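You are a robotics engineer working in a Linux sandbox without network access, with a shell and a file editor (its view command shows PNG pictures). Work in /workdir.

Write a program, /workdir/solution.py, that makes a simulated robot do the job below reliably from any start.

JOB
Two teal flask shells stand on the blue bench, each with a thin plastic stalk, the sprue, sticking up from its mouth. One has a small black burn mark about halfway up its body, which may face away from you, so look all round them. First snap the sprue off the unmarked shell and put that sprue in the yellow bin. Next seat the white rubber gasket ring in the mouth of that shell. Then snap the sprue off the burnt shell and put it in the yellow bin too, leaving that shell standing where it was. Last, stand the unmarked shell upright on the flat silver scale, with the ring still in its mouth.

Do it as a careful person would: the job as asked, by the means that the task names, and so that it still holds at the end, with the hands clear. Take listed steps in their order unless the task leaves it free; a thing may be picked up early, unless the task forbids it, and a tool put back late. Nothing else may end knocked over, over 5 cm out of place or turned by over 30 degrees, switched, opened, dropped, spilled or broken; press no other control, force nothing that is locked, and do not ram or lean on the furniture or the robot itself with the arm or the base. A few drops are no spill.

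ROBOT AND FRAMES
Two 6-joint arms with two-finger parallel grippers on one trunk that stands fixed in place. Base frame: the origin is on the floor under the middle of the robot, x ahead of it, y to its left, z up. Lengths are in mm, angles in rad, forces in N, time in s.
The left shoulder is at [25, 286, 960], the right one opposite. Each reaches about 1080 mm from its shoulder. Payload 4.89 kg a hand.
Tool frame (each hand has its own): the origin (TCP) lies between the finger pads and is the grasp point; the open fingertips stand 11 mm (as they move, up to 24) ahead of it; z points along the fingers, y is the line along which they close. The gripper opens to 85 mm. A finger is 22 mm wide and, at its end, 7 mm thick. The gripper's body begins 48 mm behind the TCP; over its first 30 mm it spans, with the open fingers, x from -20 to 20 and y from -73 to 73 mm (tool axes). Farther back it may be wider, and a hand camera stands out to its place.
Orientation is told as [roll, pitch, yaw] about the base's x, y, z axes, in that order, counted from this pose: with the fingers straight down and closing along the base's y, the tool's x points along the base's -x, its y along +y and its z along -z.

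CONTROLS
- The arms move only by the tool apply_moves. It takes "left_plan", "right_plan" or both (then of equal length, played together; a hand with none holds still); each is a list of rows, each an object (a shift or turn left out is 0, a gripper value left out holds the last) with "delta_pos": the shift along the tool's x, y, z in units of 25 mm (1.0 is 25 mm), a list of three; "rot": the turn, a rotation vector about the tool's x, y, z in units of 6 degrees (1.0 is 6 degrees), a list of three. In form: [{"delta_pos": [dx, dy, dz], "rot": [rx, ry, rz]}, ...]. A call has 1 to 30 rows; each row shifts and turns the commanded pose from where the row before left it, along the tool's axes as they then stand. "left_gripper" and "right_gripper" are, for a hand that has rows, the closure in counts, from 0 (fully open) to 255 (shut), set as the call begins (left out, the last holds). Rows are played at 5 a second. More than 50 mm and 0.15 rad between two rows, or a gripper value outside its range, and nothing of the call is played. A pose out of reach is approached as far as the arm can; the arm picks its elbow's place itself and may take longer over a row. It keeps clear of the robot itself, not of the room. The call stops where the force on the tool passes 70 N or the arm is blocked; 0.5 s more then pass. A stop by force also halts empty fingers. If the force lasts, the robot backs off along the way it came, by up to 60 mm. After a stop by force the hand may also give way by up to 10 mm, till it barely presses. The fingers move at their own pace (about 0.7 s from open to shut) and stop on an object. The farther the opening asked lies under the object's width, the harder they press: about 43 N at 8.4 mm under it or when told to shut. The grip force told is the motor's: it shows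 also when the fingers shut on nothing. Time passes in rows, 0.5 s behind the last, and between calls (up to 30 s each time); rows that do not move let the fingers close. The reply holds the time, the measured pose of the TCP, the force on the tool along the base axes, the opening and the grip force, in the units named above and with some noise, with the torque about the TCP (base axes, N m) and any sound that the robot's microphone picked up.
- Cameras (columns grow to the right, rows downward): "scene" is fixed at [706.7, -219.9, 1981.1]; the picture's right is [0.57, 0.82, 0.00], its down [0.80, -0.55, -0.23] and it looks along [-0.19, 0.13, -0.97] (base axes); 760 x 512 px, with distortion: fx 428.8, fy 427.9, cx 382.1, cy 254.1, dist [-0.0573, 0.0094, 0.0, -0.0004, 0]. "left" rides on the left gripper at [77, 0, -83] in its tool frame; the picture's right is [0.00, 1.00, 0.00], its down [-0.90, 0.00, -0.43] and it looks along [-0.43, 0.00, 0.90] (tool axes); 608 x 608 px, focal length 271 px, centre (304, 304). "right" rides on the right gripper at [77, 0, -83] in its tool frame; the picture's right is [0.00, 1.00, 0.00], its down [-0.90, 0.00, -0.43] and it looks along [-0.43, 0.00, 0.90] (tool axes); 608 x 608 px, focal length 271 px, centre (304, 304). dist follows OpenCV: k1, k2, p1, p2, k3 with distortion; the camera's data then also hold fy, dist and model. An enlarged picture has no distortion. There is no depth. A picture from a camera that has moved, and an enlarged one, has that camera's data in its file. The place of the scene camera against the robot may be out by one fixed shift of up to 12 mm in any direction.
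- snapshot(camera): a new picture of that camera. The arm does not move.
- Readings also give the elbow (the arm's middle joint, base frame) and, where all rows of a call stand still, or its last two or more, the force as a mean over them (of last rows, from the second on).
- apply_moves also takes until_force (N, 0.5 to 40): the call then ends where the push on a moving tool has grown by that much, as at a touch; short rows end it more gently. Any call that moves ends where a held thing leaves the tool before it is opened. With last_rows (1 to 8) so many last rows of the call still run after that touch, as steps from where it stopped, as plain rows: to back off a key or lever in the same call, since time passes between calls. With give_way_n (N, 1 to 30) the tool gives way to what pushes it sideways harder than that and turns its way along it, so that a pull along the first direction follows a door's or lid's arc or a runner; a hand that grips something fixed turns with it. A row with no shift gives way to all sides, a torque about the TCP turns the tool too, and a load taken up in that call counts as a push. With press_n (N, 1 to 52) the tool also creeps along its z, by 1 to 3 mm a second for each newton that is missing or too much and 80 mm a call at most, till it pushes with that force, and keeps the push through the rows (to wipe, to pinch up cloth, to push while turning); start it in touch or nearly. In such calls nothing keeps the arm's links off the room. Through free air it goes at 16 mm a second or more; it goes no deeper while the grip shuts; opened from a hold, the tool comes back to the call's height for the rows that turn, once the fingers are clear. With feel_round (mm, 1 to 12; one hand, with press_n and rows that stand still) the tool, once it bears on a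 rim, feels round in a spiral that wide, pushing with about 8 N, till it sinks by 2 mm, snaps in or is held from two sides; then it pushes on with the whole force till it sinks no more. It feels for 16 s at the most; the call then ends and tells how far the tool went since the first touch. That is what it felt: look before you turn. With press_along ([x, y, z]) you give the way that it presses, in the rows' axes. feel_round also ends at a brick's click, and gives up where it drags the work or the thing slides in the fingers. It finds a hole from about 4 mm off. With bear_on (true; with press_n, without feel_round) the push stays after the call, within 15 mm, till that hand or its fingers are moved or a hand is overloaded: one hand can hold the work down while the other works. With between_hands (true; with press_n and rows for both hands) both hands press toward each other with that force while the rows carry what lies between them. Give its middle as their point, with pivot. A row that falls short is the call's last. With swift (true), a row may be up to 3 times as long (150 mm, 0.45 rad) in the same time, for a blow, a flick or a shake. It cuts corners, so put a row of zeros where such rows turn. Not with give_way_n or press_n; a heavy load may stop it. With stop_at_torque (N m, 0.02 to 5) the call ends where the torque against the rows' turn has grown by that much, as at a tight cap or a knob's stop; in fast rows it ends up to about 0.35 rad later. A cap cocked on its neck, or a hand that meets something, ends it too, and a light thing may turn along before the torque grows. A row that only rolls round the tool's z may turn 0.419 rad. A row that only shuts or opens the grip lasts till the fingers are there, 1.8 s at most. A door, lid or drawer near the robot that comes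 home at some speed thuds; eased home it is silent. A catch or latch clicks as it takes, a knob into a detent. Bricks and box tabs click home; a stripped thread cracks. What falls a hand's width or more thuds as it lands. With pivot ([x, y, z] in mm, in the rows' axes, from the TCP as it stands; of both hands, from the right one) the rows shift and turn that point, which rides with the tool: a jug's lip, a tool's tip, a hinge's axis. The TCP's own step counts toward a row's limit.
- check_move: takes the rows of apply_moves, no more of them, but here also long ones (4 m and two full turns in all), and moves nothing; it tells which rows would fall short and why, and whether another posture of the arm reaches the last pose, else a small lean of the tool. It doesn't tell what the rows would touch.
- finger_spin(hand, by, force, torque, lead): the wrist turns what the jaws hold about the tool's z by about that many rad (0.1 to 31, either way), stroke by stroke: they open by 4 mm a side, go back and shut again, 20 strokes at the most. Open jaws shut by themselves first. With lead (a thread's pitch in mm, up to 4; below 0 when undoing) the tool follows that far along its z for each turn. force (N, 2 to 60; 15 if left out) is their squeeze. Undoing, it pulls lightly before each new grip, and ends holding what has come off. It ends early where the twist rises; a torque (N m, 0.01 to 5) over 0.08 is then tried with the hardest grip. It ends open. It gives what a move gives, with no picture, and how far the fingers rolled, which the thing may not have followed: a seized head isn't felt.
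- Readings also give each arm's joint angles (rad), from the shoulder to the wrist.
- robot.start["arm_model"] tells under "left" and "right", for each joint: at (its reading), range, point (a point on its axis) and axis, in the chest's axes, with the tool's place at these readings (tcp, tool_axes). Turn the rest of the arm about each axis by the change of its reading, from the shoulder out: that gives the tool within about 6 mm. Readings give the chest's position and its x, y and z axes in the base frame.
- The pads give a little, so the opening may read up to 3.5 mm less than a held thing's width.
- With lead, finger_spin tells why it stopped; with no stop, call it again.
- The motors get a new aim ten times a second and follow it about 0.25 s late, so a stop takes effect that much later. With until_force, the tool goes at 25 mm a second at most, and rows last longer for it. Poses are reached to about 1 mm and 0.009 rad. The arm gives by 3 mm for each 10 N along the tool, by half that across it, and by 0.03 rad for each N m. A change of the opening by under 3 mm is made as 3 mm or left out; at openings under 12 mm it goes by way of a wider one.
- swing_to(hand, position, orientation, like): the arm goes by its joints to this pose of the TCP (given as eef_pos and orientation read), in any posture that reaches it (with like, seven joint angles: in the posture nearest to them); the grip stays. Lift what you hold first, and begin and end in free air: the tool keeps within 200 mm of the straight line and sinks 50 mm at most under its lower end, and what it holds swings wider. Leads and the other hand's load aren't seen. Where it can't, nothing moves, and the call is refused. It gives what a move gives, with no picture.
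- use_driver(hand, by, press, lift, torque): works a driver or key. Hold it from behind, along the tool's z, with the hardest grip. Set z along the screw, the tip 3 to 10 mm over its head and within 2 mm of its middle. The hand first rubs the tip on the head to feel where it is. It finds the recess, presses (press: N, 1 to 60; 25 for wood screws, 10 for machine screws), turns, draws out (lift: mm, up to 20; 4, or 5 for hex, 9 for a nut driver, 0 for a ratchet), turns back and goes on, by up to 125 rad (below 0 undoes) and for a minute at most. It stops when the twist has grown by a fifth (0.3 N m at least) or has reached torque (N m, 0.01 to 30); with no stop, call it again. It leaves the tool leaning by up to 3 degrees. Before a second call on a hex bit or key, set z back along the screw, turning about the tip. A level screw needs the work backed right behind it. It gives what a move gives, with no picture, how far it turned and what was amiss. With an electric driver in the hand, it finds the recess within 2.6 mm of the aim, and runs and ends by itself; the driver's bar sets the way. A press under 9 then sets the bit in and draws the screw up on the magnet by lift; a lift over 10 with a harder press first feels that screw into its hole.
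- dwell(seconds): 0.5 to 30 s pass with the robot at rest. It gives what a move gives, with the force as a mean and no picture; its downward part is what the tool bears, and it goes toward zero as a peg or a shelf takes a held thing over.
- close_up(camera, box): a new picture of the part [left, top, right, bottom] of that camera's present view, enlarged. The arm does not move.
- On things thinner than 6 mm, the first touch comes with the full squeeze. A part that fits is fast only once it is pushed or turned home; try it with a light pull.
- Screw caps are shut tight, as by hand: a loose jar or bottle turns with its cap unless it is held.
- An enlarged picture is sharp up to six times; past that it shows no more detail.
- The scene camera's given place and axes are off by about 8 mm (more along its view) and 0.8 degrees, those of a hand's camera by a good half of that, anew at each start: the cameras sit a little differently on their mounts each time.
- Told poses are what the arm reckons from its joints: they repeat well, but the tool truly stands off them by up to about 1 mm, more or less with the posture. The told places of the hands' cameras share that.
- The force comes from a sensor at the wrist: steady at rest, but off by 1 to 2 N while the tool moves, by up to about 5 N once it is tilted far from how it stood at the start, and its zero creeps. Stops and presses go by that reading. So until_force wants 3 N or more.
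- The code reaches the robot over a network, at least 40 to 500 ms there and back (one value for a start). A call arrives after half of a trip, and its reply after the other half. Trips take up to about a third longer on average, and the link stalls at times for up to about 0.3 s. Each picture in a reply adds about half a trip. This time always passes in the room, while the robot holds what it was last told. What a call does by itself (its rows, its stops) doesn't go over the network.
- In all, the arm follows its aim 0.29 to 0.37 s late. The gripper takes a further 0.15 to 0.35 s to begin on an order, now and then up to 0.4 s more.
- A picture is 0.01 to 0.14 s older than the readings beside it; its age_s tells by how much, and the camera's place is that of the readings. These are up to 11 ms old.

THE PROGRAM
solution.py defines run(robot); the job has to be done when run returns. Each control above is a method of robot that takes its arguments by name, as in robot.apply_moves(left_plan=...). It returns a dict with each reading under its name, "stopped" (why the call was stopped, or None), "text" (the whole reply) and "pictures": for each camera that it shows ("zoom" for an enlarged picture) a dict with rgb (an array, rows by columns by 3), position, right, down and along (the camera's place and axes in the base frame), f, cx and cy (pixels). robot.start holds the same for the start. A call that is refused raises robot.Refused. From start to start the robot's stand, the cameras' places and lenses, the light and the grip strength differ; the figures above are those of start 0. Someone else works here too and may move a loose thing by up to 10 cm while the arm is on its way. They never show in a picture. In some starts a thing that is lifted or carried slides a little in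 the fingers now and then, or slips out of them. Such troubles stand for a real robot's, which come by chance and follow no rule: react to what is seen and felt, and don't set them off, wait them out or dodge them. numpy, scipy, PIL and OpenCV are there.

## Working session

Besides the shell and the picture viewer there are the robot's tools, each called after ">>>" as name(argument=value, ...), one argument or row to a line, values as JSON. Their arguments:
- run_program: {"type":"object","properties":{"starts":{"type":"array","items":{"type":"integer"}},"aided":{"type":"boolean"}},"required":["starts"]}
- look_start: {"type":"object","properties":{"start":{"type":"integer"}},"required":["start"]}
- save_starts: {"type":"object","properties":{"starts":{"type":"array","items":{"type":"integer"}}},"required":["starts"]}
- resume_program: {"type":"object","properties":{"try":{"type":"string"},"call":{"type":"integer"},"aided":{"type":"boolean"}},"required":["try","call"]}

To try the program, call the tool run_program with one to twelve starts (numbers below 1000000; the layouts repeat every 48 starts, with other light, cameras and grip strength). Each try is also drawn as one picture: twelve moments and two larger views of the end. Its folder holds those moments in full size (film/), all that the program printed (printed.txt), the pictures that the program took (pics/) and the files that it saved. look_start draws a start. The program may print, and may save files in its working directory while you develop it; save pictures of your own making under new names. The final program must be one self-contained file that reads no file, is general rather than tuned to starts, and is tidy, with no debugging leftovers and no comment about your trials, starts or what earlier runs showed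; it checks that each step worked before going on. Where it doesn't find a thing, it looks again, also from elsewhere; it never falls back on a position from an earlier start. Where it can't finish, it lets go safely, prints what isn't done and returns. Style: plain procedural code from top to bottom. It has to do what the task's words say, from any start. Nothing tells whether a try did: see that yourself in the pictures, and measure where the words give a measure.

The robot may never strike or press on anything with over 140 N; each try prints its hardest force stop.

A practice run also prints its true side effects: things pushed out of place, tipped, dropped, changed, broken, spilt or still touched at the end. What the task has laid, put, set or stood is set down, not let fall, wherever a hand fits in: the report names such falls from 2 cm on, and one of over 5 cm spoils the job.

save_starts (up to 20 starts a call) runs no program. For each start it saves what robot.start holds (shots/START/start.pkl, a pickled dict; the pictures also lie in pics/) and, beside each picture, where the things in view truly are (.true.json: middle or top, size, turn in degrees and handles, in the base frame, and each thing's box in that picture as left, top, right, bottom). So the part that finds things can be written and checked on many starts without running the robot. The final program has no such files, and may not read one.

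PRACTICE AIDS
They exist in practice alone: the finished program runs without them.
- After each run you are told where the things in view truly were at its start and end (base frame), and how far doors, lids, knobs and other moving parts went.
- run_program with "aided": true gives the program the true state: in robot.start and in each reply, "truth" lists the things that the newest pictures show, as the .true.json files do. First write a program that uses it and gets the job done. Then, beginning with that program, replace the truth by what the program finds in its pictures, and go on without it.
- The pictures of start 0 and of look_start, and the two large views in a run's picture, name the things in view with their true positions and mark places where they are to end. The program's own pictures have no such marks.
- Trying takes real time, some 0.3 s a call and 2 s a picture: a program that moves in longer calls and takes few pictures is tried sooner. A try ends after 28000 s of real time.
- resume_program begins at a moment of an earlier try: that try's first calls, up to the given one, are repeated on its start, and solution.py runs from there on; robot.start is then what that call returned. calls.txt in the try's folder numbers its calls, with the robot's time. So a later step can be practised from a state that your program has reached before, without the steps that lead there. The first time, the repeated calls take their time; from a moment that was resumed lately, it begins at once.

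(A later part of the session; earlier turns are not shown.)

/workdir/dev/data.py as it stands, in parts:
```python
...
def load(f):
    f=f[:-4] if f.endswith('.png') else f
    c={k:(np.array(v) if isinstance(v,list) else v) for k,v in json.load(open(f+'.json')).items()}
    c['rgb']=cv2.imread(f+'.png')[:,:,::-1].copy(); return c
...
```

```bash
cd /workdir; cat src/e_job.py
```

```text
# ---------------------------------------------------------------- looking for things

def places_to_look(cell, guess, last):
    """Where a thing last was, then where the scene camera shows its like, then all over the bench."""
    if last is not None:
        yield last
    park(cell, *HANDS)
    for thing in guess(cell.robot.snapshot(camera="scene")["pictures"]["scene"], BENCH_AREA):
        yield thing.xy
    yield from SWEEP


def find(cell, hand, name, spot, eye, last=None, guess=None, level=0.0, **limits):
    """Find a thing with spot, in a picture taken from right above it at the eye's height."""
    for place in places_to_look(cell, guess or spot, last):
        for _ in range(3):
            eyes = [above(place, height) for height in (eye, HIGH_EYE)]
            if not aim(cell, hand, eyes, above(place, level), **limits):
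                break
            picture = take_picture(cell, hand)
            found = spot(picture, around(place, 0.55 * (HIGH_EYE - level) + 30))
            if not found:
                break
            if apart(found[0].xy, place) < 0.1 * (HIGH_EYE - level):
                found[0].picture = picture
                return found[0]
            place = found[0].xy
    raise CannotFinish(f"the {name} was not found")


def find_bin(cell, hand):
    cell.bin = find(cell, hand, "bin", spot_bins, HIGH_EYE, cell.bin and cell.bin.xy)


def measure_mouth(cell, hand, xy, base):
    """The bore's middle and apparent radius, from an enlarged picture."""
    zoom = take_picture(cell, hand, circle(above(xy, base + SEAT_H), 55))
    xy, radius, _ = edge_circle(zoom, brightness(zoom), above(xy, base + SEAT_H), 20, 31)
    return SimpleNamespace(xy=xy, radius=radius, zoom=zoom, seat=above(xy, base + SEAT_H))


def find_mouth(cell, hand, shell=None, **limits):
    """Find the mouth of this shell, or with none given, of a shell that is not yet known."""
    base = shell.base if shell else 0.0

    def not_others(found):
        return [thing for thing in found
                if all(other is shell or apart(thing.xy, other.xy) > BODY_R for other in cell.shells)]

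    return find(cell, hand, "shell", lambda picture, area: not_others(spot_mouths(picture, area, base)),
                HIGH_EYE + base, shell and shell.xy,
                lambda picture, area: not_others(spot_shells([picture], area)), base + SEAT_H, **limits)


def locate_shell(cell, hand, shell, **limits):
    """Bring the shell's place and heading up to date from plumb above; returns its mouth."""
    found = find_mouth(cell, hand, shell, **limits)
    mouth = measure_mouth(cell, hand, found.xy, shell.base)
    spout = spout_heading(found.picture, mouth.xy, shell.base)
    if spout is not None and (shell.has_sprue or apart(mouth.xy, shell.xy) > 20):
        shell.spout, shell.handle_seen = spout, True
    shell.xy = mouth.xy
    return mouth


def stays_put(cell, hand, shell):
    """Whether the shell's mouth, seen from where the hand is, is where it was."""
    found = spot_mouths(take_picture(cell, hand), around(shell.xy, 30), shell.base)
    return bool(found) and apart(found[0].xy, shell.xy) < 6


# ---------------------------------------------------------------- which shell is which

def calibrate(cell, hand, shell):
    """Learn how the hand's camera sits, from one mouth seen with the hand turned both ways."""
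    for _ in range(TRIES):
        first = locate_shell(cell, hand, shell, yaws=[-90], leans=[0])
        rotation = tool_pose(cell, hand)[1]
        second = locate_shell(cell, hand, shell, yaws=[90], leans=[0])
        if apart(first.xy, second.xy) < 24 and shell.handle_seen:
            shell.xy = (first.xy + second.xy) / 2
            depth = (HIGH_EYE - SEAT_H) * (1 - 2 * BORE_R / (first.radius + second.radius))
            cell.camera_error[hand] = np.r_[first.xy - shell.xy, depth] @ rotation
            return
    raise CannotFinish("a shell could not be measured")


def look_round(cell, hand, shell, first_bearing):
    """The area of the largest burn mark that shows from four sides of the shell."""
    areas = [0]
    body = np.array([circle(above(shell.xy, height), BODY_R + 16) for height in (60, 290)])
    for bearing in range(first_bearing, first_bearing + 360, 90):
        eyes = [above(shell.xy, SIDE_EYE) + distance * heading(bearing) for distance in (280, 230, 180)]
        if aim(cell, hand, eyes, above(shell.xy, 180)):
            areas.append(burn_area(take_picture(cell, hand, body), shell))
    return max(areas)


def new_shell(xy):
    return SimpleNamespace(xy=xy, base=0.0, spout=0.0, handle_seen=False, has_sprue=True)


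def survey(cell):
    """Find both shells and look all round them; returns the unmarked and the burnt one."""
    guesses = spot_shells(list(cell.robot.start["pictures"].values()), BENCH_AREA)
    cell.shells = [new_shell(guess.xy) for guess in guesses[:2]]
    for hand in HANDS[len(cell.shells):]:
        cell.shells.append(new_shell(find_mouth(cell, hand).xy))
    cell.shells.sort(key=lambda shell: -shell.xy[1])
    for first_bearing in (45, 0, 20):
        burns = []
        for hand, shell in zip(HANDS, cell.shells):
            if cell.camera_error[hand].any():
                locate_shell(cell, hand, shell)
            else:
                calibrate(cell, hand, shell)
            burns.append(look_round(cell, hand, shell, first_bearing))
        if max(burns) > max(15, 2 * min(burns)):
            return [cell.shells[index] for index in np.argsort(burns)]
    raise CannotFinish("the burnt shell could not be told from the other")


# ---------------------------------------------------------------- sprues

def stalk_pose(cell, hand, shell):
    """A grip near the top of the stalk, with the hand leaning away from the handle."""
    side, options = np.sign(cell.shoulder[hand][1]), []
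    for lean, toward in [(0, 90), (0, 45), *itertools.product((20, 35, 45), (75, 60, 45, 30))]:
        pose = above(shell.xy, SPRUE_TOP_H - 9), attitude(180 - side * toward, lean, -side * toward)
        options.append((backed(pose, 14), 0.2 * lean))
    pose = best_pose(cell, hand, options, 60, 30, enough=20)
    if pose is None:
        raise CannotFinish("the sprue is out of reach")
    return pose


def take_handle(cell, hand, hold):
    """Close in on the handle and grip it; tells whether it is held."""
    if move(cell, hand, hold, step=20, until_force=8)[1]:
        return False
    settle(cell, hand, hold)
    set_jaws(cell, hand, 0)
    return abs(opening_of(cell, hand) - HANDLE_WIDTH) < 4


def take_stalk(cell, hand, grip):
    """Come down astride the stalk and grip it; tells whether it is held."""
    move(cell, hand, shifted(grip, 30 * UP), opening=30)
    settle(cell, hand, shifted(grip, 30 * UP))
    if move(cell, hand, grip, step=15, until_force=6)[1]:
        return False
    set_jaws(cell, hand, 0)
    return abs(opening_of(cell, hand) - STALK_WIDTH) < 3


def break_off(cell, hand, foot):
    """Pull and bend the gripped stalk till it snaps, and lift it; tells whether it came along."""
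    grip = cell.commanded[hand]
    axis = np.cross(UP, grip[1][:, 1])
    for count in range(1, 9):
        pull = shifted(swung(grip, foot, axis, 0.8 * min(count, 3)), 2 * count * UP)
        text, stopped = move(cell, hand, pull, rest=2, in_touch=True)
        if stopped or "pop" in text:
            break
    _, stopped = move(cell, hand, shifted(grip, 45 * UP), step=15, until_force=10)
    return not stopped and opening_of(cell, hand) > 3


def snap_sprue(cell, hand, shell):
    """One try, with the other hand steadying the shell by its handle.

    Returns where the sprue's foot is in the tool's frame, or None if the hand has no sprue.
    """
    holder, foot = other_hand(hand), None
    grip = stalk_pose(cell, hand, shell)
    travel(cell, hand, shifted(grip, 70 * UP), opening=70)
    if not stays_put(cell, hand, shell):
        return None
    hold = (above(shell.xy, HANDLE_H) - HANDLE_R * heading(shell.spout),
            attitude(shell.spout, 22, shell.spout))
    travel(cell, holder, backed(hold, 70), opening=55)
    if stays_put(cell, hand, shell) and take_handle(cell, holder, hold):
        xy = measure_mouth(cell, hand, shell.xy, 0).xy
        grip, shell.xy = shifted(grip, np.r_[xy - shell.xy, 0]), xy
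        if take_stalk(cell, hand, grip) and break_off(cell, hand, above(xy, SPRUE_FOOT_H)):
            foot = (above(xy, SPRUE_FOOT_H) - grip[0]) @ grip[1]
            cell.release[hand], shell.has_sprue = 22, False
        else:
            set_jaws(cell, hand, 30, in_touch=True)
            move(cell, hand, shifted(grip, 70 * UP), step=20)
    set_jaws(cell, holder, 55)
    move(cell, holder, backed(hold, 70), step=25)
    park(cell, holder)
    return foot


def bin_pose(cell, hand, foot):
    """A pose that has the sprue's foot on the floor of the bin and the hand clear of its walls."""
    length, width, options = heading(cell.bin.yaw), heading(cell.bin.yaw - 90), []
    for along, across, yaw, toward in itertools.product(
            (-30, 0, 30), (-25, -10, 10, 25), (-105, -75, 75, 105), (-150, -30, 30, 150)):
        rotation = attitude(cell.bin.yaw + yaw, 22, cell.bin.yaw + toward)
        position = above(cell.bin.xy, 4) + along * length + across * width - rotation @ foot
        if abs((position - above(cell.bin.xy, 0)) @ width) < 55:
            options.append(((position, rotation), 0.1 * abs(across) + 0.03 * abs(along)))
    pose = best_pose(cell, hand, options, 130, 15)
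    if pose is None:
        raise CannotFinish("the hand cannot reach into the bin")
    return pose


def lay_in_bin(cell, hand, foot):
    """Lower the held sprue till it bears on the floor of the bin, and leave it there."""
    for _ in range(TRIES):
        pose = bin_pose(cell, hand, foot)
        travel(cell, hand, shifted(pose, 140 * UP), step=30)
        seen = spot_bins(take_picture(cell, hand), around(cell.bin.xy, 260))
        if seen and apart(seen[0].xy, cell.bin.xy) < 20:
            break
        last = cell.bin.xy
        find_bin(cell, hand)
        if apart(last, cell.bin.xy) < 8:
            travel(cell, hand, shifted(pose, 140 * UP), step=30)
            break
    else:
        raise CannotFinish("the bin does not stay in its place")
    move(cell, hand, shifted(pose, 35 * UP), step=25)
    lower = [shifted(pose, -depth * UP) for depth in range(10, 60, 5)]
    lowest = [pose, *itertools.takewhile(lambda low: clearance(cell, hand, [low], 22) > 2, lower)][-1]
    touch_down(cell, hand, lowest, 3)
    let_go(cell, hand)
    move(cell, hand, shifted(pose, 140 * UP), step=25)


def in_bin(cell, xy):
    local = (above(xy, 0) - above(cell.bin.xy, 0)) @ turn(UP, cell.bin.yaw)
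    return np.all(np.abs(local[:2]) < np.array(BIN_SIZE) / 2)


def pick_up_sprue(cell, hand):
    """Find a sprue that lies on the bench and take it by its stalk; returns like snap_sprue."""
    def spot(picture, area):
        return [sprue for sprue in spot_sprues(picture, area) if not in_bin(cell, sprue.xy)]

    sprue = find(cell, hand, "fallen sprue", spot, LOW_EYE, tool_pose(cell, hand)[0][:2])
    options = [(backed((above(sprue.xy, 0), attitude(sprue.yaw + flip, lean, sprue.yaw)), 24), abs(lean) / 3)
               for flip in (0, 180) for lean in (0, 15, -15, 30, -30)]
    grip = best_pose(cell, hand, options, 50, 30)
    if grip is None:
        raise CannotFinish("the fallen sprue is out of reach")
    travel(cell, hand, shifted(grip, 40 * UP), rise=30, opening=30)
    touch_down(cell, hand, shifted(grip, -4 * UP), 4)
    move(cell, hand, shifted(tool_pose(cell, hand), 1.5 * UP))
    set_jaws(cell, hand, 0)
    move(cell, hand, shifted(grip, 50 * UP), step=15)
    if opening_of(cell, hand) < 3:
        return None
    cell.release[hand] = 22
    return np.array([0.0, 0.0, 45.0])


def trim(cell, shell):
    """Snap the shell's sprue off and put it in the bin."""
    hand = hand_for(heading(shell.spout))
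    find_bin(cell, hand)
    for _ in range(TRIES + 1):
        try:
            foot = snap_sprue(cell, hand, shell) if shell.has_sprue else pick_up_sprue(cell, hand)
            if foot is not None:
                lay_in_bin(cell, hand, foot)
                return
        except Dropped:
            if in_bin(cell, tool_pose(cell, hand)[0]):
                move(cell, hand, shifted(cell.commanded[hand], 140 * UP), step=25)
        shell.has_sprue = sprue_shows(locate_shell(cell, hand, shell))
    raise CannotFinish("a sprue could not be brought to the bin")


# ---------------------------------------------------------------- the gasket ring

def upright_pose(cell, hand, position, yaws, opening):
    """Fingers straight down at the position, turned to whichever of the yaws suits best."""
    options = [((position, attitude(yaw)), np.linalg.norm(turn_between(cell.commanded[hand][1], attitude(yaw))))
               for yaw in yaws]
    pose = best_pose(cell, hand, options, 40, opening, enough=15)
    if pose is None:
        raise CannotFinish("the hand cannot stand upright over the ring or the mouth")
    return pose


def pick_up_ring(cell, hand, last):
    """Spread the fingers inside the ring, which keeps it round; returns where it lay."""
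    ring = find(cell, hand, "ring", spot_rings, LOW_EYE, last)
    zoom = take_picture(cell, hand, circle(above(ring.xy, 0), 70))
    xy, _, _ = edge_circle(zoom, -whiteness(zoom), above(ring.xy, RING_H - 2), 28.5, 36)
    grip = upright_pose(cell, hand, above(xy, 24), range(0, 360, 30), 37)
    travel(cell, hand, shifted(grip, 30 * UP), rise=30, opening=22)
    settle(cell, hand, shifted(grip, 30 * UP))
    move(cell, hand, grip, step=10, rest=1, until_force=6)
    if tool_pose(cell, hand)[0][2] - grip[0][2] < 2.5:
        set_jaws(cell, hand, 37)
    move(cell, hand, shifted(grip, 40 * UP), step=15)
    if ring_on_fingers(take_picture(cell, hand), tool_pose(cell, hand)):
        cell.release[hand] = 24
    return xy


def lay_ring(cell, hand, shell):
    """Lower the ring till it rests in the funnel of the mouth, and leave it there."""
    locate_shell(cell, hand, shell)
    pose = upright_pose(cell, hand, above(shell.xy, SEAT_H + 25), [shell.spout, shell.spout + 180], 37)
    travel(cell, hand, shifted(pose, 35 * UP), step=25)
    settle(cell, hand, shifted(pose, 35 * UP))
    move(cell, hand, shifted(pose, 18 * UP), step=8)
    touch_down(cell, hand, pose, 3)
    let_go(cell, hand)
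    move(cell, hand, shifted(pose, 25 * UP), step=10)


def press_ring(cell, hand, shell):
    """Press the ring home all round, two opposite places at a time, a little deeper each time."""
    opening = 44
    for angle, height in ((90, 4), (0, 1), (90, -1), (45, -1), (135, -1), (0, -1)):
        yaws = shell.spout - angle + np.array([0, 180])
        top = upright_pose(cell, hand, above(shell.xy, SEAT_H + 45), yaws, opening)
        move(cell, hand, top, opening=opening)
        settle(cell, hand, top)
        down = above(shell.xy, SEAT_H + RING_H + height + tip_reach(opening)), top[1]
        move(cell, hand, down, step=4, rest=2, in_touch=True, until_force=30)
        move(cell, hand, top, step=15)


def is_seated(mouth):
    """A seated ring is squeezed smaller by its seat, and is round and true to the bore."""
    fit = gasket_fit(mouth)
    return (fit.cover > 0.8 and mouth.radius < BORE_R - 0.6 and fit.radius < RING_OUT_R - 0.3
            and fit.misfit < 0.8 and apart(fit.xy, mouth.xy) < 1)


def seat_gasket(cell, shell):
    """Fetch the ring, lay it in the shell's mouth and press it home."""
    hand, last = hand_for(shell.xy), None
    for _ in range(TRIES + 2):
        mouth = locate_shell(cell, hand, shell)
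        if is_seated(mouth):
            return
        try:
            if gasket_fit(mouth).cover < 0.15:
                last = pick_up_ring(cell, hand, last)
                if hand not in cell.release:
                    continue
                lay_ring(cell, hand, shell)
            press_ring(cell, hand, shell)
        except Dropped:
            pass
    raise CannotFinish("the ring could not be seated")


# ---------------------------------------------------------------- onto the scale

def carried(pose, shell, xy, angle, height):
    """Where a hand that grips the shell is, once the shell is at xy, turned, with its base this high."""
    return shifted(swung(pose, above(shell.xy, 0), UP, angle), np.r_[xy - shell.xy, height - shell.base])


def shell_route(cell, hand, shell, goal):
    """Places along the shortest way with one bend that keeps the shell clear of tall things."""
    def route(via):
        return np.vstack([np.linspace(shell.xy, via, 10), np.linspace(via, goal, 10)[1:]])

    def cost(via):
        balls = [np.array([[*above(xy, CARRY_H + BODY_R), BODY_R]]) for xy in route(via)]
        squeeze = sum(max(40 - gap(cell, hand, ball), 0) ** 2 for ball in balls)
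        return apart(shell.xy, via) + apart(via, goal) + squeeze / 4 + apart(via, middle) / 20

    middle = (shell.xy + goal) / 2
    vias = level_grid(around(middle, 25 * (apart(shell.xy, goal) // 45)), 0, 25)[..., :2].reshape(-1, 2)
    return route(min(vias, key=cost))


def plan_carry(cell, hand, shell, goal):
    """A grip on the shell's collar, and the hand's poses from there to over the goal."""
    shells, best, best_score = cell.shells, None, 0.0
    cell.shells = [other for other in shells if other is not shell]
    route = shell_route(cell, hand, shell, goal)
    for skew, angle in itertools.product((-15, 0, 15), (0, -15, 15, -30, 30, -45, 45)):
        grip = above(shell.xy, shell.base + 353), attitude(shell.spout + skew + 180, 25, shell.spout + skew)
        way = [carried(grip, shell, xy, share * angle, CARRY_H)
               for xy, share in zip(route, np.linspace(0, 1, len(route)))]
        score = min(clearance(cell, hand, [shifted(grip, 60 * UP), grip, *way[::2], shifted(way[-1], 55 * UP)]), 40)
        if score - abs(angle) / 10 > best_score:
            best, best_score = (grip, way, angle), score - abs(angle) / 10
    cell.shells = shells
    if best is None:
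        raise CannotFinish("there is no way to carry the shell to the scale")
    return best


def take_collar(cell, hand, grip):
    """Grip the collar, closing in small steps since a jolt would unseat the ring; tells if it is held."""
    if move(cell, hand, grip, step=15, until_force=6)[1]:
        return False
    settle(cell, hand, grip)
    for opening in (80, 76, 72, 66, 0):
        set_jaws(cell, hand, opening, in_touch=True)
    return abs(opening_of(cell, hand) - 2 * COLLAR_R) < 4


def carry_shell(cell, hand, shell, goal, base):
    """One try at carrying the shell just clear of the bench, and setting it down on a base this high."""
    grip, way, angle = plan_carry(cell, hand, shell, goal)
    travel(cell, hand, shifted(grip, 60 * UP), opening=FULL_OPEN)
    if stays_put(cell, hand, shell) and take_collar(cell, hand, grip):
        cell.release[hand] = FULL_OPEN
        try:
            poses = [cell.commanded[hand]]
            for pose in way:
                poses += straight(poses[-1], pose, 20)
            if play(cell, hand, poses[1:])[1]:
                raise CannotFinish("the shell met something on its way")
            settle(cell, hand, way[-1])
            if not touch_down(cell, hand, shifted(way[-1], (base - CARRY_H - 10) * UP), 4):
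                raise CannotFinish("the shell found nothing to stand on")
            let_go(cell, hand)
            shell.spout += angle
        except Dropped:
            pass
        shell.xy = tool_pose(cell, hand)[0][:2]
    set_jaws(cell, hand, FULL_OPEN)
    move(cell, hand, shifted(cell.commanded[hand], 60 * UP), step=15)


def stand_on_scale(cell, shell):
    """Stand the shell in the middle of the scale; should the ring come loose, seat it anew first."""
    hand, home, reseatings = other_hand(hand_for(heading(shell.spout))), shell.xy, 1
    scale = find(cell, hand, "scale", spot_scales, SCALE_EYE, guess=spot_plates)
    for _ in range(2 * TRIES):
        shell.base = SCALE_H if apart(shell.xy, scale.xy) < SCALE_SIZE[1] / 2 else 0.0
        seated = is_seated(locate_shell(cell, hand, shell))
        if not seated and reseatings:
            if apart(shell.xy, home) > 100:
                carry_shell(cell, hand, shell, home, 0.0)
            else:
                seat_gasket(cell, shell)
                reseatings -= 1
        elif apart(shell.xy, scale.xy) > 9:
            carry_shell(cell, hand, shell, scale.xy, SCALE_H)
        elif seated:
            return
        else:
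            raise CannotFinish("the ring has come loose")
    raise CannotFinish("the shell could not be stood on the scale")


# ---------------------------------------------------------------- the job

def clear_hands(cell):
    """Set down whatever is still held, and draw both hands back."""
    for hand in HANDS:
        try:
            if hand in cell.release:
                position, rotation = cell.commanded[hand]
                touch_down(cell, hand, (above(position, 24), rotation), 4)
                let_go(cell, hand)
            elif hand not in cell.parked:
                set_jaws(cell, hand, max(opening_of(cell, hand), 45))
            park(cell, hand)
        except (CannotFinish, Dropped, cell.robot.Refused):
            print(f"The {hand} hand could not be drawn back.")


def run(robot):
    cell = new_cell(robot)
    to_do = ["the unmarked shell's sprue is not in the bin", "the ring is not seated",
             "the burnt shell's sprue is not in the bin", "the unmarked shell is not on the scale"]
    try:
        unmarked, burnt = survey(cell)
        trim(cell, unmarked)
        to_do.pop(0)
        seat_gasket(cell, unmarked)
        to_do.pop(0)
        trim(cell, burnt)
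        to_do.pop(0)
        stand_on_scale(cell, unmarked)
        print("The job is done.")
    except (CannotFinish, robot.Refused) as trouble:
        print(f"Stopped because {trouble}: {'; '.join(to_do)}.")
    clear_hands(cell)
```

```bash
cd /workdir; cat src/c_look.py src/d_find.py
```

```text
# ---------------------------------------------------------------- cameras

def camera_axes(picture):
    return np.transpose([picture["right"], picture["down"], picture["along"]])


def project(picture, points):
    """Column and row of each point in the picture."""
    local = (points - np.asarray(picture["position"])) @ camera_axes(picture)
    flat = local[..., :2] / np.maximum(local[..., 2:], 1.0)
    k1, k2 = picture.get("dist", (0.0, 0.0))[:2]
    square = np.minimum((flat ** 2).sum(axis=-1, keepdims=True), 2.0)
    focal = picture["f"], picture.get("fy", picture["f"])
    return flat * (1 + k1 * square + k2 * square ** 2) * focal + (picture["cx"], picture["cy"])


def sample(picture, image, points):
    """The values of an image, laid over the picture, at these points; nan outside it."""
    columns, rows = np.moveaxis(project(picture, points), -1, 0)
    return ndimage.map_coordinates(np.float32(image), [rows, columns], order=1, cval=np.nan)


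def hand_camera(cell, hand, pose):
    """What the hand's camera data would be with the tool at this pose."""
    right, down, along = (pose[1] @ CAMERA_AXES).T
    return {**cell.robot.start["pictures"][hand], "position": pose[0] + pose[1] @ CAMERA_IN_TOOL,
            "right": right, "down": down, "along": along}


def take_picture(cell, hand, points=None):
    """A picture from the hand, enlarged to span the points if they are given."""
    pose = tool_pose(cell, hand)
    if points is None:
        picture = cell.robot.snapshot(camera=hand)["pictures"][hand]
    else:
        camera = hand_camera(cell, hand, pose)
        pixels = np.clip(project(camera, points).reshape(-1, 2), 0, camera["rgb"].shape[1::-1])
        box = [int(value) for value in np.r_[pixels.min(axis=0), pixels.max(axis=0)]]
        picture = cell.robot.close_up(camera=hand, box=box)["pictures"]["zoom"]
    return {**picture, "position": picture["position"] - pose[1] @ cell.camera_error[hand]}


def view_pose(cell, hand, eye, target, yaws=range(0, 360, 15), leans=(0, 15, 30, 45)):
    """A pose with the camera at the eye and the target clear of the fingers, or None."""
    outward, options = angle_of(eye - cell.shoulder[hand]), []
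    for yaw, lean in itertools.product(yaws, leans):
        rotation = attitude(yaw, lean, outward)
        sight = (target - eye) @ rotation @ CAMERA_AXES
        across, down = abs(sight[0]) / max(sight[2], 1.0), sight[1] / max(sight[2], 1.0)
        between_fingers = hand not in cell.release and across < 0.16 and -0.05 <= down < 0.36
        if between_fingers or (across < 0.7 and -0.65 < down < -0.05):
            spin = np.linalg.norm(turn_between(cell.commanded[hand][1], rotation))
            pose = eye - rotation @ CAMERA_IN_TOOL, rotation
            options.append((pose, 0.3 * lean + 2 * spin + 15 * across))
    return best_pose(cell, hand, options, 0.0, FULL_OPEN, enough=45.0)


def aim(cell, hand, eyes, target, **limits):
    """Bring the hand's camera to the first of the eyes that it can reach; tells whether it did."""
    park(cell, other_hand(hand))
    for eye in eyes:
        pose = view_pose(cell, hand, eye, target, **limits)
        if pose is not None:
            travel(cell, hand, pose, opening=None if hand in cell.release else FULL_OPEN)
            return True
    return False


def circle(centre, radius, count=36):
    """Points of a level circle; a run of radii gives one circle for each."""
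    rim = np.array([heading(angle) for angle in np.arange(count) * 360 / count])
    return centre + np.multiply.outer(radius, rim)


# ---------------------------------------------------------------- finding things in pictures

def tinted(picture, low_hue, high_hue, least_saturation):
    hue, saturation, value = np.float32(cv2.split(cv2.cvtColor(picture["rgb"], cv2.COLOR_RGB2HSV)))
    return (2 * hue > low_hue) & (2 * hue < high_hue) & (saturation > least_saturation) & (value > 60)


def teal(picture):
    return tinted(picture, 140, 198, 20)


def shell_coloured(picture):
    """Teal, or so bright that the colour is washed out."""
    red, _, blue = cv2.split(picture["rgb"])
    return teal(picture) | ((whiteness(picture) > 0.9) & (blue >= red))


def whiteness(picture):
    return picture["rgb"].min(axis=2) / 255


def brightness(picture):
    return picture["rgb"][..., 1] / 255


def level_grid(area, height, pixel):
    """Points that cover an area, given as middle and half sizes, at this height."""
    middle, half = area
    x, y = np.meshgrid(*[np.arange(-h, h + pixel / 2, pixel) for h in half], indexing="ij")
    return above(middle, height) + np.dstack([x, y, 0 * x])


def around(xy, reach):
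    return xy, (reach, reach)


def peaks(score, grid, spacing, least):
    """Index pairs of the score's peaks that reach the least value, best first."""
    score, found = score.copy(), []
    while score.max() >= least and len(found) < 5:
        index = np.unravel_index(score.argmax(), score.shape)
        found.append(index)
        score[np.linalg.norm(grid - grid[index], axis=2) < spacing] = -np.inf
    return found


def matches(picture, image, area, height, pixel, shape, size, least, yaws=(0,)):
    """Places where a shape stands out in the image laid flat at this height, best first.

    shape(u, v) gives the zone that should be high, then those that should be low, within size
    of its middle.
    """
    grid = level_grid(area, height, pixel)
    plan = sample(picture, image, grid)
    offsets = level_grid(around((0, 0), pixel * np.ceil(size / pixel)), 0, pixel)
    scores = []
    for yaw in yaws:
        zones = shape(offsets @ heading(yaw), offsets @ heading(yaw + 90))
        high, *low = [cv2.filter2D(np.nan_to_num(plan, nan=min(i, 1)), -1, np.float32(zone / zone.sum()))
                      for i, zone in enumerate(zones)]
        scores.append(high - np.max(low, axis=0))
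    score, best_yaw = np.max(scores, axis=0), np.argmax(scores, axis=0)
    return [SimpleNamespace(xy=grid[index][:2], yaw=yaws[best_yaw[index]], score=score[index])
            for index in peaks(score, grid, size, least)]


def band(distance, low, high):
    return (distance >= low) & (distance < high)


def edge_circle(picture, image, centre, low, high):
    """The circle along which the image rises most steeply outward: xy, radius and misfits."""
    radii = np.arange(low, high, 0.1)
    rays = np.nan_to_num(sample(picture, image, circle(centre, radii, 90)))
    steepest = ndimage.gaussian_filter1d(rays, 4, axis=0, order=1).argmax(axis=0)
    edge = circle(centre, radii, 90)[steepest, np.arange(90), :2]
    fit = least_squares(lambda guess: np.linalg.norm(edge - guess[:2], axis=1) - guess[2],
                        [*centre[:2], np.median(radii[steepest])], loss="cauchy", f_scale=0.3)
    return fit.x[:2], fit.x[2], fit.fun


def spot_shells(pictures, area):
    """Places where a standing shell would fill teal parts of all the pictures, best first."""
    grid = level_grid(area, 0, 12.0)
    levels = (30, 66), (120, 66), (210, 66), (290, 56), (345, 32)
    body = np.vstack([circle(height * UP, radius, 8) for height, radius in levels])
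    votes = np.dstack([sample(picture, teal(picture), grid[:, :, None] + body) for picture in pictures])
    score = np.nansum(votes, axis=2) / (np.isfinite(votes).sum(axis=2) + 20)
    score = ndimage.gaussian_filter(score, 1.0)
    return [SimpleNamespace(xy=grid[index][:2], score=score[index])
            for index in peaks(score, grid, 2 * BODY_R, 0.35)]


def spot_mouths(picture, area, base=0.0):
    """Dark bores inside a light collar, at the height of a shell that stands on this base."""
    def shape(u, v):
        return band(np.hypot(u, v), BORE_R + 1, BORE_R + 6), band(np.hypot(u, v), 10, BORE_R - 3)

    found = matches(picture, np.sqrt(brightness(picture)), area, base + SEAT_H, 1.0, shape, 35, 0.12)
    return [mouth for mouth in found if np.nanmean(
        sample(picture, shell_coloured(picture), circle(above(mouth.xy, base + 320), np.array([45, 52])))) > 0.7]


def spout_heading(picture, xy, base):
    """Where the spout points, seen from plumb above; None if unclear.

    Spout, handle and the sprue's crossbar lie in one line; only the handle juts out far.
    """
    def jutting(height, radii, width):
        points = circle(above(xy, base + height), np.array(radii), 720)
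        seen = np.nan_to_num(sample(picture, shell_coloured(picture), points)).mean(axis=0)
        seen = ndimage.uniform_filter1d(seen, width, mode="wrap")
        return np.maximum(seen - np.maximum(np.roll(seen, width + 6), np.roll(seen, -width - 6)), 0)

    line = jutting(RIM_H, (48, 49, 50), 45) + jutting(SEAT_H, (15, 18, 21), 17)
    score = np.roll(jutting(HANDLE_H, (98, 106, 114), 29), 360) + 0.4 * (line + np.roll(line, 360))
    return (score.argmax() / 2 + 180) % 360 - 180 if score.max() > 0.6 else None


def sprue_shows(mouth):
    """Whether something light lies across the dark bore."""
    inside = sample(mouth.zoom, brightness(mouth.zoom), circle(mouth.seat, np.arange(2.0, 20.0), 120))
    return np.mean(inside > 0.3) > 0.06


def gasket_fit(mouth):
    """The share of the seat that white rubber covers, and that rubber's outer circle."""
    red, green, _ = np.float32(cv2.split(mouth.zoom["rgb"]))
    paleness, top = (red + 1) / (green + 10), mouth.seat + RING_H * UP
    cover = np.mean(sample(mouth.zoom, paleness, circle(top, 28.5, 90)) > 0.87)
    xy, radius, misfit = edge_circle(mouth.zoom, -paleness, top, 26, 37)
    return SimpleNamespace(cover=cover, xy=xy, radius=radius, misfit=np.percentile(np.abs(misfit), 80))


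def burn_area(picture, shell):
    """Area (mm2) of the largest dark blot, with even skin all round it, that faces the camera."""
    facing = angle_of(picture["position"] - above(shell.xy, 0))
    bearings = facing + np.degrees(np.arange(-80, 81) / BODY_R)
    skin = above(shell.xy, 0) + np.arange(90, 260)[:, None, None] * UP
    skin = skin + BODY_R * np.array([heading(bearing) for bearing in bearings])
    plain = np.nan_to_num(sample(picture, picture["rgb"][..., 1:].mean(axis=2), skin))
    labels, count = ndimage.label(plain < 0.5 * ndimage.grey_closing(plain, size=25))
    areas = [0]
    for label in range(1, count + 1):
        blot = labels == label
        distance = ndimage.distance_transform_edt(~blot)
        dim, usual = np.percentile(plain[band(distance, 4, 9)], (10, 50))
        if (blot.sum() < 600 and distance[:, [0, -1]].min() > 8 and dim > 0.75 * usual
                and plain[blot].mean() < 0.5 * usual):
            areas.append(blot.sum())
    return max(areas)


def spot_rings(picture, area):
    def shape(u, v):
        radius = np.hypot(u, v)
        return (band(radius, RING_IN_R, RING_OUT_R), band(radius, 8, RING_IN_R - 2),
                band(radius, RING_OUT_R + 3, RING_OUT_R + 10))

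    return matches(picture, whiteness(picture), area, RING_H - 2, 1.5, shape, 42, 0.2)


def ring_on_fingers(picture, pose):
    """Whether a white arc stands round the fingertips, on the camera's side."""
    arcs = np.array([[radius * heading(angle) + (0, 0, 18) for angle in range(-35, 36, 5)]
                     for radius in range(16, 42, 2)])
    profile = np.mean(sample(picture, whiteness(picture), pose[0] + arcs @ pose[1].T), axis=1)
    return profile.max() - max(profile[0], profile[-1]) > 0.15


def spot_sprues(picture, area):
    """Teal T shapes that lie flat; yaw leads from the crossbar along the stalk."""
    def shape(u, v):
        stalk, crossbar = band(u, -30, 32), band(u, -38, -34) & (np.abs(v) < 22)
        return (stalk & (np.abs(v) < 2)) | crossbar, stalk & band(v, 7, 12), stalk & band(v, -12, -7)

    return matches(picture, shell_coloured(picture), area, 3, 1.5, shape, 45, 0.5, np.arange(0, 360, 6))


def spot_bins(picture, area):
    """Yellow outlines of the size of the bin's rim."""
    grid = level_grid(area, BIN_H, 1.5)
    yellow = ndimage.binary_opening(sample(picture, tinted(picture, 33, 72, 45), grid) > 0.5)
    labels, _ = ndimage.label(ndimage.binary_dilation(yellow, iterations=3))
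    found = []
    for label in np.flatnonzero(np.bincount(labels[yellow], minlength=1) > 2500):
        xy, size, yaw = cv2.minAreaRect(np.float32(grid[yellow & (labels == label)][:, :2]))
        misfit = np.abs(np.sort(size)[::-1] - BIN_SIZE).max()
        if misfit < 70:
            found.append(SimpleNamespace(xy=np.array(xy), yaw=yaw + 90 * (size[0] < size[1]), misfit=misfit))
    return sorted(found, key=lambda tub: tub.misfit)


def display_marks(picture, plate):
    """Area (mm2) of dark print near either end of a plate, where a scale has its display."""
    areas = []
    for end in (plate.yaw, plate.yaw + 180):
        patch = level_grid(((0.39 * SCALE_SIZE[0], 0), (12, 36)), SCALE_H, 0.5) @ turn(UP, end).T
        plain = np.nan_to_num(sample(picture, brightness(picture), patch + [*plate.xy, 0]))
        areas.append((plain < 0.72 * ndimage.grey_closing(plain, size=24)).sum() / 4)
    return max(areas)


def spot_plates(picture, area):
    """Light grey plates of the scale's size."""
    pixel = area[1][1] / 160

    def shape(u, v):
        distance = np.maximum(np.abs(u) - SCALE_SIZE[0] / 2, np.abs(v) - SCALE_SIZE[1] / 2)
        sides = u > SCALE_SIZE[0] / 2, u < -SCALE_SIZE[0] / 2, v > SCALE_SIZE[1] / 2, v < -SCALE_SIZE[1] / 2
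        return [band(distance, -4 * pixel, 0)] + [band(distance, 0, 4 * pixel) & side for side in sides]

    red, _, blue = np.float32(cv2.split(picture["rgb"]))
    grey = np.clip(1.5 - 6 * np.abs(blue - red) / (blue + red + 20), 0, 1)
    image = 0.15 * grey + np.sqrt(whiteness(picture))
    return matches(picture, image, area, SCALE_H, pixel, shape, 160, 0.08, np.arange(0, 180, 3))


def spot_scales(picture, area):
    return [plate for plate in spot_plates(picture, area) if display_marks(picture, plate) > 120]
```

```bash
cd /workdir; cat dev/dbg.py dev/e16.py dev/trace.py build.sh dev/lg.sh dev/last.sh; ls runs dev; cat dev/t4.py; cat dev/data.py
```

```text
def show(cell,h,tag=''):
    S=cell.reading
    print(f'{tag:10s}',h[0],'t',S['t'],S[h+'_eef_pos'],S[h+'_orientation'],'F',S[h+'_ft_force'],'T',S[h+'_wrist_torque'],'w',S[h+'_gripper_width'],S[h+'_grip_force'],
      [l[:60] for l in S['text'].split('\n') if not l.startswith(('left_','right_','left joints','right joints','chest','t:'))] or '')
def tr(r,names=('untri','sprue','gasket r')):
    print('   ',[(t['name'][:5],t.get('centre'),t.get('yaw'),t.get('tilt'),t.get('corners') if t['name'].startswith('gasket r') else t.get('foot_top_z')) for t in r.get('truth',[]) if t['name'].startswith(names)])
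def tget(r,name): return [t for t in r['truth'] if t['name'].startswith(name)]
def zoomat(cell,h,c,P,half):
    d=np.array(P,float)-c['position'];z=d@c['along']
    u,v=c['cx']+c['f']*(d@c['right'])/z,c['cy']+c['f']*(d@c['down'])/z
    return cell.robot.close_up(camera=h,box=[int(u-half),int(v-half),int(u+half),int(v+half)])
def which_start(st):
    import pickle,glob
    for f in glob.glob('/workdir/shots/*/start.pkl'):
        s=pickle.load(open(f,'rb'))
        if np.allclose(s['left_eef_pos']+s['right_eef_pos'],list(st['left_eef_pos'])+list(st['right_eef_pos']),atol=.8): return int(f.split('/')[-2])
def brief(cell,tag,f0):
    S=cell.reading
    print(f'{tag:9s}',S['left_eef_pos'],S['left_orientation'],'F',np.round(np.array(S['left_ft_force'])-f0[0],1).tolist(),'T',np.round(np.array(S['left_wrist_torque'])-f0[1],2).tolist(),'w',S['left_gripper_width'],'POP' if 'pop' in S['text'] else '')
def resumed(robot,n):
    import pickle
    s=pickle.load(open(f'/workdir/shots/{n}/start.pkl','rb'))
    r=robot.dwell(seconds=0.5); r=dict(r); r['arm_model']=s['arm_model']
    for k in ('chest position','chest axes'): r.setdefault(k,s[k])
    r['pictures']=s['pictures']
    cell=new_cell(SimpleNamespace(start=r))
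    class P:
        start=r
        def __getattr__(self,n): return getattr(robot,n)
    cell.robot=P()
    return cell
def ringz(r):
    t=tget(r,'gasket r'); print('      ring',t and (t[0]['centre'],[c[2] for c in t[0]['corners']],t[0]['top_z']),[x['top'] for x in tget(r,'shell')])

def run(robot):
    cell=resumed(robot,11); h='left'
    A=new_shell(np.array([585.,200])); A.spout=90; A.has_sprue=False; cell.shells=[A]; cell.parked={'right'}
    def rz(tag):
        r=robot.snapshot(camera=h); t=tget(r,'gasket r')[0]; z=cell.reading[h+'_eef_pos'][2]
        print(tag,[round(z-c[2]) for c in t['corners']],'w',cell.reading[h+'_gripper_width'],cell.reading[h+'_grip_force'],'Fz',cell.reading[h+'_ft_force'][2],end=' | ')
        return np.array(t['centre'][:2])
    ring=np.array([650.,400]); R=attitude(0)
    for W in (37,40,43,46):
        g=(above(ring,21),R)
        travel(cell,h,shifted(g,30*UP),rise=30,opening=22); settle(cell,h,shifted(g,30*UP)); move(cell,h,shifted(g,8*UP),step=10); move(cell,h,g,step=3,in_touch=True)
        set_jaws(cell,h,32,in_touch=True); set_jaws(cell,h,W,in_touch=True); print('\nW',W,cell.reading[h+'_eef_pos'][2],end=' '); rz('spread')
        move(cell,h,shifted(g,15*UP),step=8); rz('lift')
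        up=shifted(g,60*UP); lo=shifted(g,15*UP)
        play(cell,h,[up,up,lo,lo,up,up,shifted(up,[0,45,0]),up,lo,lo]*2); ring=rz('shaken')
        move(cell,h,shifted(g,4*UP),step=5); set_jaws(cell,h,22); move(cell,h,shifted(g,30*UP),step=15); ring=rz('off')


# ================= development trace (not part of the final program)
import functools, time as _time
_LOG=[]; _CELL=[None]
def _fmt(v):
    if isinstance(v,SimpleNamespace): return '{'+' '.join(f'{k}={_fmt(x)}' for k,x in vars(v).items() if k not in('zoom','picture','seat') and not isinstance(x,dict))+'}' if not hasattr(v,'robot') else ''
    if isinstance(v,np.ndarray): return str(np.round(v,1).tolist()) if v.size<5 else 'M'
    if isinstance(v,(float,np.floating)): return f'{v:.2f}'
    if isinstance(v,(tuple,list)): return '('+','.join(_fmt(x) for x in v[:4])+')'
    if isinstance(v,dict): return 'pic'
    if callable(v): return ''
    return str(v)
def _log(s): _LOG.append(f"{_CELL[0].reading['t'] if _CELL[0] else 0:6.1f} c{_N[0]} {s}")
_N=[0]; _COUNT={}
def _wrap(name):
    f=globals()[name]
    def g(*a,**k):
        _COUNT[name]=_COUNT.get(name,0)+1
        try: r=f(*a,**k)
        except Exception as e: _log(f'{name} RAISED {e!r}'); raise
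        extra=''
        if name=='touch_down': extra=' at '+_fmt(tool_pose(a[0],a[1])[0])
        _log(f"{name}({' '.join(filter(None,map(_fmt,a)))[:90]}) -> {_fmt(r)}{extra}"); return r
    globals()[name]=g
for _n in 'take_collar find measure_mouth spout_heading stays_put calibrate look_round burn_area take_handle take_stalk break_off snap_sprue bin_pose lay_in_bin pick_up_sprue trim pick_up_ring ring_on_fingers lay_ring press_ring gasket_fit is_seated plan_carry carry_shell touch_down sprue_shows spot_bins spot_scales spot_rings spot_sprues find_bin'.split(): _wrap(_n)
class _Robot:
    def __init__(s,r): s.r=r; s.start=r.start; s.Refused=r.Refused; s.seen={}
    def __getattr__(s,n):
        def call(**k):
            _N[0]+=1; r=getattr(s.r,n)(**k)
            odd=[l for l in r['text'].split('\n') if l.startswith(('stopped','heard','the ')) or 'short' in l]
            if odd or r.get('stopped'):
                _log(f"!! {[o[:60] if 'changed' in o else o for o in odd]}")
                if (r.get('stopped') and 'changed' not in r['stopped']) or 'thud' in r['text']: print('c',_N[0],odd)
            for t in r.get('truth',[]):
                if 'centre' in t and t['name']!='sprue':
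                    c=np.array(t['centre'],float)
                    if np.linalg.norm(c-s.seen.get(t['name'],c))>2: _log(f"   truth {t['name']} {t['centre']} {t.get('yaw')} {t.get('tilt')}")
                    s.seen[t['name']]=c
            return r
        return call
_new_cell=new_cell
def new_cell(robot):
    _CELL[0]=_new_cell(robot); return _CELL[0]
_run=run
def run(robot):
    try: _run(_Robot(robot))
    finally:
        open('log.txt','w').write('\n'.join(_LOG)+'\n')
        usual=dict(snap_sprue=2,pick_up_sprue=0,pick_up_ring=1,press_ring=1,carry_shell=1,look_round=2,find_bin=2,find=13)
        print('t',_CELL[0].reading['t'],{k:_COUNT.get(k,0) for k in usual if _COUNT.get(k,0)!=usual[k]})
#!/bin/bash
cd /workdir; cat src/a_head.py src/b_arm.py src/c_look.py src/d_find.py src/e_job.py "$@" > solution.py; python3 -m py_compile solution.py; wc -l solution.py
#!/bin/bash
# lg.sh run from_pattern lines
sed -n "/$2/,\$p" /workdir/runs/$1/log.txt | grep -v -E "burn_area|spout_h|spot_bins|spot_scales|sprue_shows" | sed -E 's/ base=[0-9.]+ spout=[-0-9.]+ handle_seen=True has_sprue=\w+//; s/ \[[-0-9., ]*\] (0.00|18.00|0)\)/)/; s/stopped in row ([0-9]+).*changed.*/touch \1/' | cut -c1-${4:-150} | head -${3:-50}
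#!/bin/bash
ls -d /workdir/runs/* | sort -V | tail -${1:-1}
dev:
data.py
dbg.py
e1.py
e10.py
e11.py
e12.py
e13.py
e14.py
e15.py
e16.py
e2.py
e3.py
e4.py
e5.py
e6.py
e7.py
e8.py
e9.py
kin.py
last.sh
lg.sh
lib0.py
m0.png
m1.png
m2.png
m3.png
mont.py
pick.py
rect.py
side.py
t1.py
t2.py
t3.py
t4.py
trace.py
v.png
v1.py
v2.py
v3.py
v4.py
v5.py

runs:
002_start1
004_start0
005_start0
006_start0
007_start0
008_start0
009_start0
010_start0
011_start0
011_start10
011_start15
011_start20
011_start25
011_start5
013_start0
014_start0
015_start0
016_start0
017_start1
017_start3
018_start1
018_start2
018_start3
018_start4
018_start6
018_start7
019_start0
020_start0
021_start11
021_start12
021_start13
021_start14
021_start16
021_start17
021_start8
021_start9
022_start11
023_start11
exec(open('/workdir/dev/t2.py').read().split("h=sys.argv")[0]); exec(open('/workdir/src/c_look.py').read())
for dx,dy in ((0,0),(0,50),(50,0),(50,100)):
    cell.shells=[SimpleNamespace(xy=np.array([585.+dx,y+dy]),spout=90,has_sprue=True) for y in (150,-350)]
    cell.bin=SimpleNamespace(xy=np.array([580.+dx,-100+dy]),yaw=90)
    parkd('left');parkd('right')
    for h,S in zip(HANDS,cell.shells):
        t=time.time();out=[]
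        for a in range(0,360,45):
            for r in (280,230,180,0):
                p=view_pose(cell,h,above(S.xy,530)+r*heading(a),above(S.xy,180))
                if p is not None: break
            out.append((a,r,int(np.degrees(np.arccos(-p[1][2,2])))) if p else None)
        print(dx,dy,h,out,round(time.time()-t,1))
import pickle,glob,json,cv2,numpy as np,time,sys
for f in ('a_head','b_arm','c_look','d_find'): exec(open(f'/workdir/src/{f}.py').read())
np.set_printoptions(suppress=True,precision=2,linewidth=200)
def load(f):
    f=f[:-4] if f.endswith('.png') else f
    c={k:(np.array(v) if isinstance(v,list) else v) for k,v in json.load(open(f+'.json')).items()}
    c['rgb']=cv2.imread(f+'.png')[:,:,::-1].copy(); return c
def layout(n):
    n%=48
    for c in ('scene','left','right'):
        for t in json.load(open(f'/workdir/shots/{n}/pics/000_{c}.true.json'))['things']:
            if t['name']=='sample bin': b=np.array(t['centre'][:2]); return SimpleNamespace(bin=b,A=b+[5,250],B=b+[5,-250],ring=b+[70,450],scale=b+[260,-140],tray=b+[235,220])
STARTS=sorted(int(f.split('/')[-1]) for f in glob.glob('/workdir/shots/*'))
def start(n): return pickle.load(open(f'/workdir/shots/{n}/start.pkl','rb'))
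def zooms(run): return sorted(glob.glob(run+'/pics/*_zoom.png'))
def num(run): return int(run.split('start')[-1])
```

```bash
cd /workdir; cat dev/t2.py; for r in 8 17 12 11; do echo == $r; grep -E "RAISED|plan_carry" runs/021_start$r/log.txt | cut -c1-200; tail -3 runs/021_start$r/calls.txt | cut -c1-300; done; python3 -c "
import json
for t in json.load(open('shots/0/pics/000_scene.true.json'))['things']: print({k:v for k,v in t.items() if k not in ('box','corners')})"
```

```text
import pickle,time,sys
exec(open('/workdir/src/a_head.py').read());exec(open('/workdir/src/b_arm.py').read())
np.set_printoptions(suppress=True,precision=2,linewidth=200)
st=pickle.load(open('/workdir/shots/0/start.pkl','rb'))
cell=new_cell(SimpleNamespace(start=st))
def stand(h,pose,w=85): cell.standing[h]=arm_balls(cell,h,inverse(cell,h,pose),w)
def parkd(h): stand(h,(np.array([340.0, 1.3 * cell.shoulder[h][1], TRAVEL_Z + 60]), attitude(0)))
def why(h,pose,w):
    b=arm_balls(cell,h,inverse(cell,h,pose),w); g=[gap(cell,h,b[i:i+1]) for i in range(len(b))]; i=int(np.argmin(g)); return i,b[i].round().tolist()
h=sys.argv[1]
for dx,dy in ((0,0),(50,100)):
    cell.shells=[SimpleNamespace(xy=np.array([585.+dx,y+dy]),spout=90,has_sprue=y<0) for y in (150,-350)]
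    cell.bin=SimpleNamespace(xy=np.array([580.+dx,-100+dy]),yaw=90)
    parkd('left');parkd('right')
    for L,fl in ((0,0),(35,0),(35,180),(45,180)):
        foot=attitude(fl,L,0).T@[0,0,-73]
        res=[]
        for along,across,yaw,lean,toward in itertools.product((-50,0,50),(-35,0,35),range(-135,181,45),(0,15,30),(-90,-45,0,45,90)):
            if lean==0 and toward: continue
            R=attitude(yaw,lean,toward); p=above(cell.bin.xy+[across,along],4)-R@foot
            if abs(p[0]-cell.bin.xy[0])>50 or abs(p[1]-cell.bin.xy[1])>90 or p[2]<750: continue
            res.append((clearance(cell,h,[(p,R)],15),along,across,yaw,lean,toward,p[2]-724,(p,R)))
        res.sort(key=lambda r:-r[0])
        print('  bin',L,fl,[tuple(int(v) for v in r[:7]) for r in res[:4]],why(h,res[0][7],15))
== 8
 341.1 c166 plan_carry RAISED CannotFinish('there is no way to carry the shell to the scale')
 341.1 c166 carry_shell RAISED CannotFinish('there is no way to carry the shell to the scale')
164 341.1 s apply_moves
165 341.4 s snapshot
166 341.8 s close_up
== 17
 329.9 c169 plan_carry RAISED CannotFinish('there is no way to carry the shell to the scale')
 329.9 c169 carry_shell RAISED CannotFinish('there is no way to carry the shell to the scale')
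167 329.9 s apply_moves
168 330.0 s snapshot
169 330.2 s close_up
== 12
 369.9 c179 plan_carry(right {xy=[636.3, 199.8] base=0.00 spout=90.00 handle_seen=True has_sprue=False} [886.2, -) -> (([636.3, 199.8, 1073.0],M),(([636.3, 199.8, 1118.0],M),([655.7, 194.8, 1118.0],M)
198 408.1 s apply_moves
199 408.1 s snapshot
200 408.4 s close_up
== 11
 269.1 c137 find RAISED CannotFinish('the shell was not found')
135 265.2 s snapshot
136 269.1 s apply_moves
137 269.2 s snapshot
{'name': 'untrimmed flask shell', 'centre': [585.0, 126.0, 903.0], 'size': [203.0, 151.0, 365.0], 'yaw': -90.0, 'tilt': 0, 'foot_top_z': [720.0, 1085.0]}
{'name': 'sprue', 'centre': [585.0, 150.0, 1102.0], 'size': [53.0, 7.0, 79.0], 'yaw': -90.0, 'tilt': 0, 'foot_top_z': [1062.0, 1141.0]}
{'name': 'sample bin', 'centre': [580.0, -100.0, 782.0], 'size': [150.0, 235.0, 125.0], 'yaw': 0.0, 'tilt': 0, 'foot_top_z': [720.0, 845.0], 'handles': [[580.0, -215.0, 785.0]]}
{'name': 'gasket ring', 'centre': [650.0, 350.0, 723.0], 'top_z': 727.0}
{'name': 'shell', 'top': [585.0, 150.0, 1067.0], 'size': [63.0, 63.0], 'yaw': -90.0}
{'name': 'flask shell with a black burn mark', 'centre': [585.0, -374.0, 903.0], 'size': [203.0, 151.0, 365.0], 'yaw': -90.0, 'tilt': 0, 'foot_top_z': [720.0, 1085.0]}
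{'name': 'sprue', 'centre': [585.0, -350.0, 1102.0], 'size': [53.0, 7.0, 79.0], 'yaw': -90.0, 'tilt': 0, 'foot_top_z': [1062.0, 1141.0]}
{'name': 'bench scale', 'centre': [840.0, -240.0, 729.0], 'size': [170.0, 220.0, 18.0], 'yaw': -90.0, 'tilt': 0, 'foot_top_z': [720.0, 738.0]}
```

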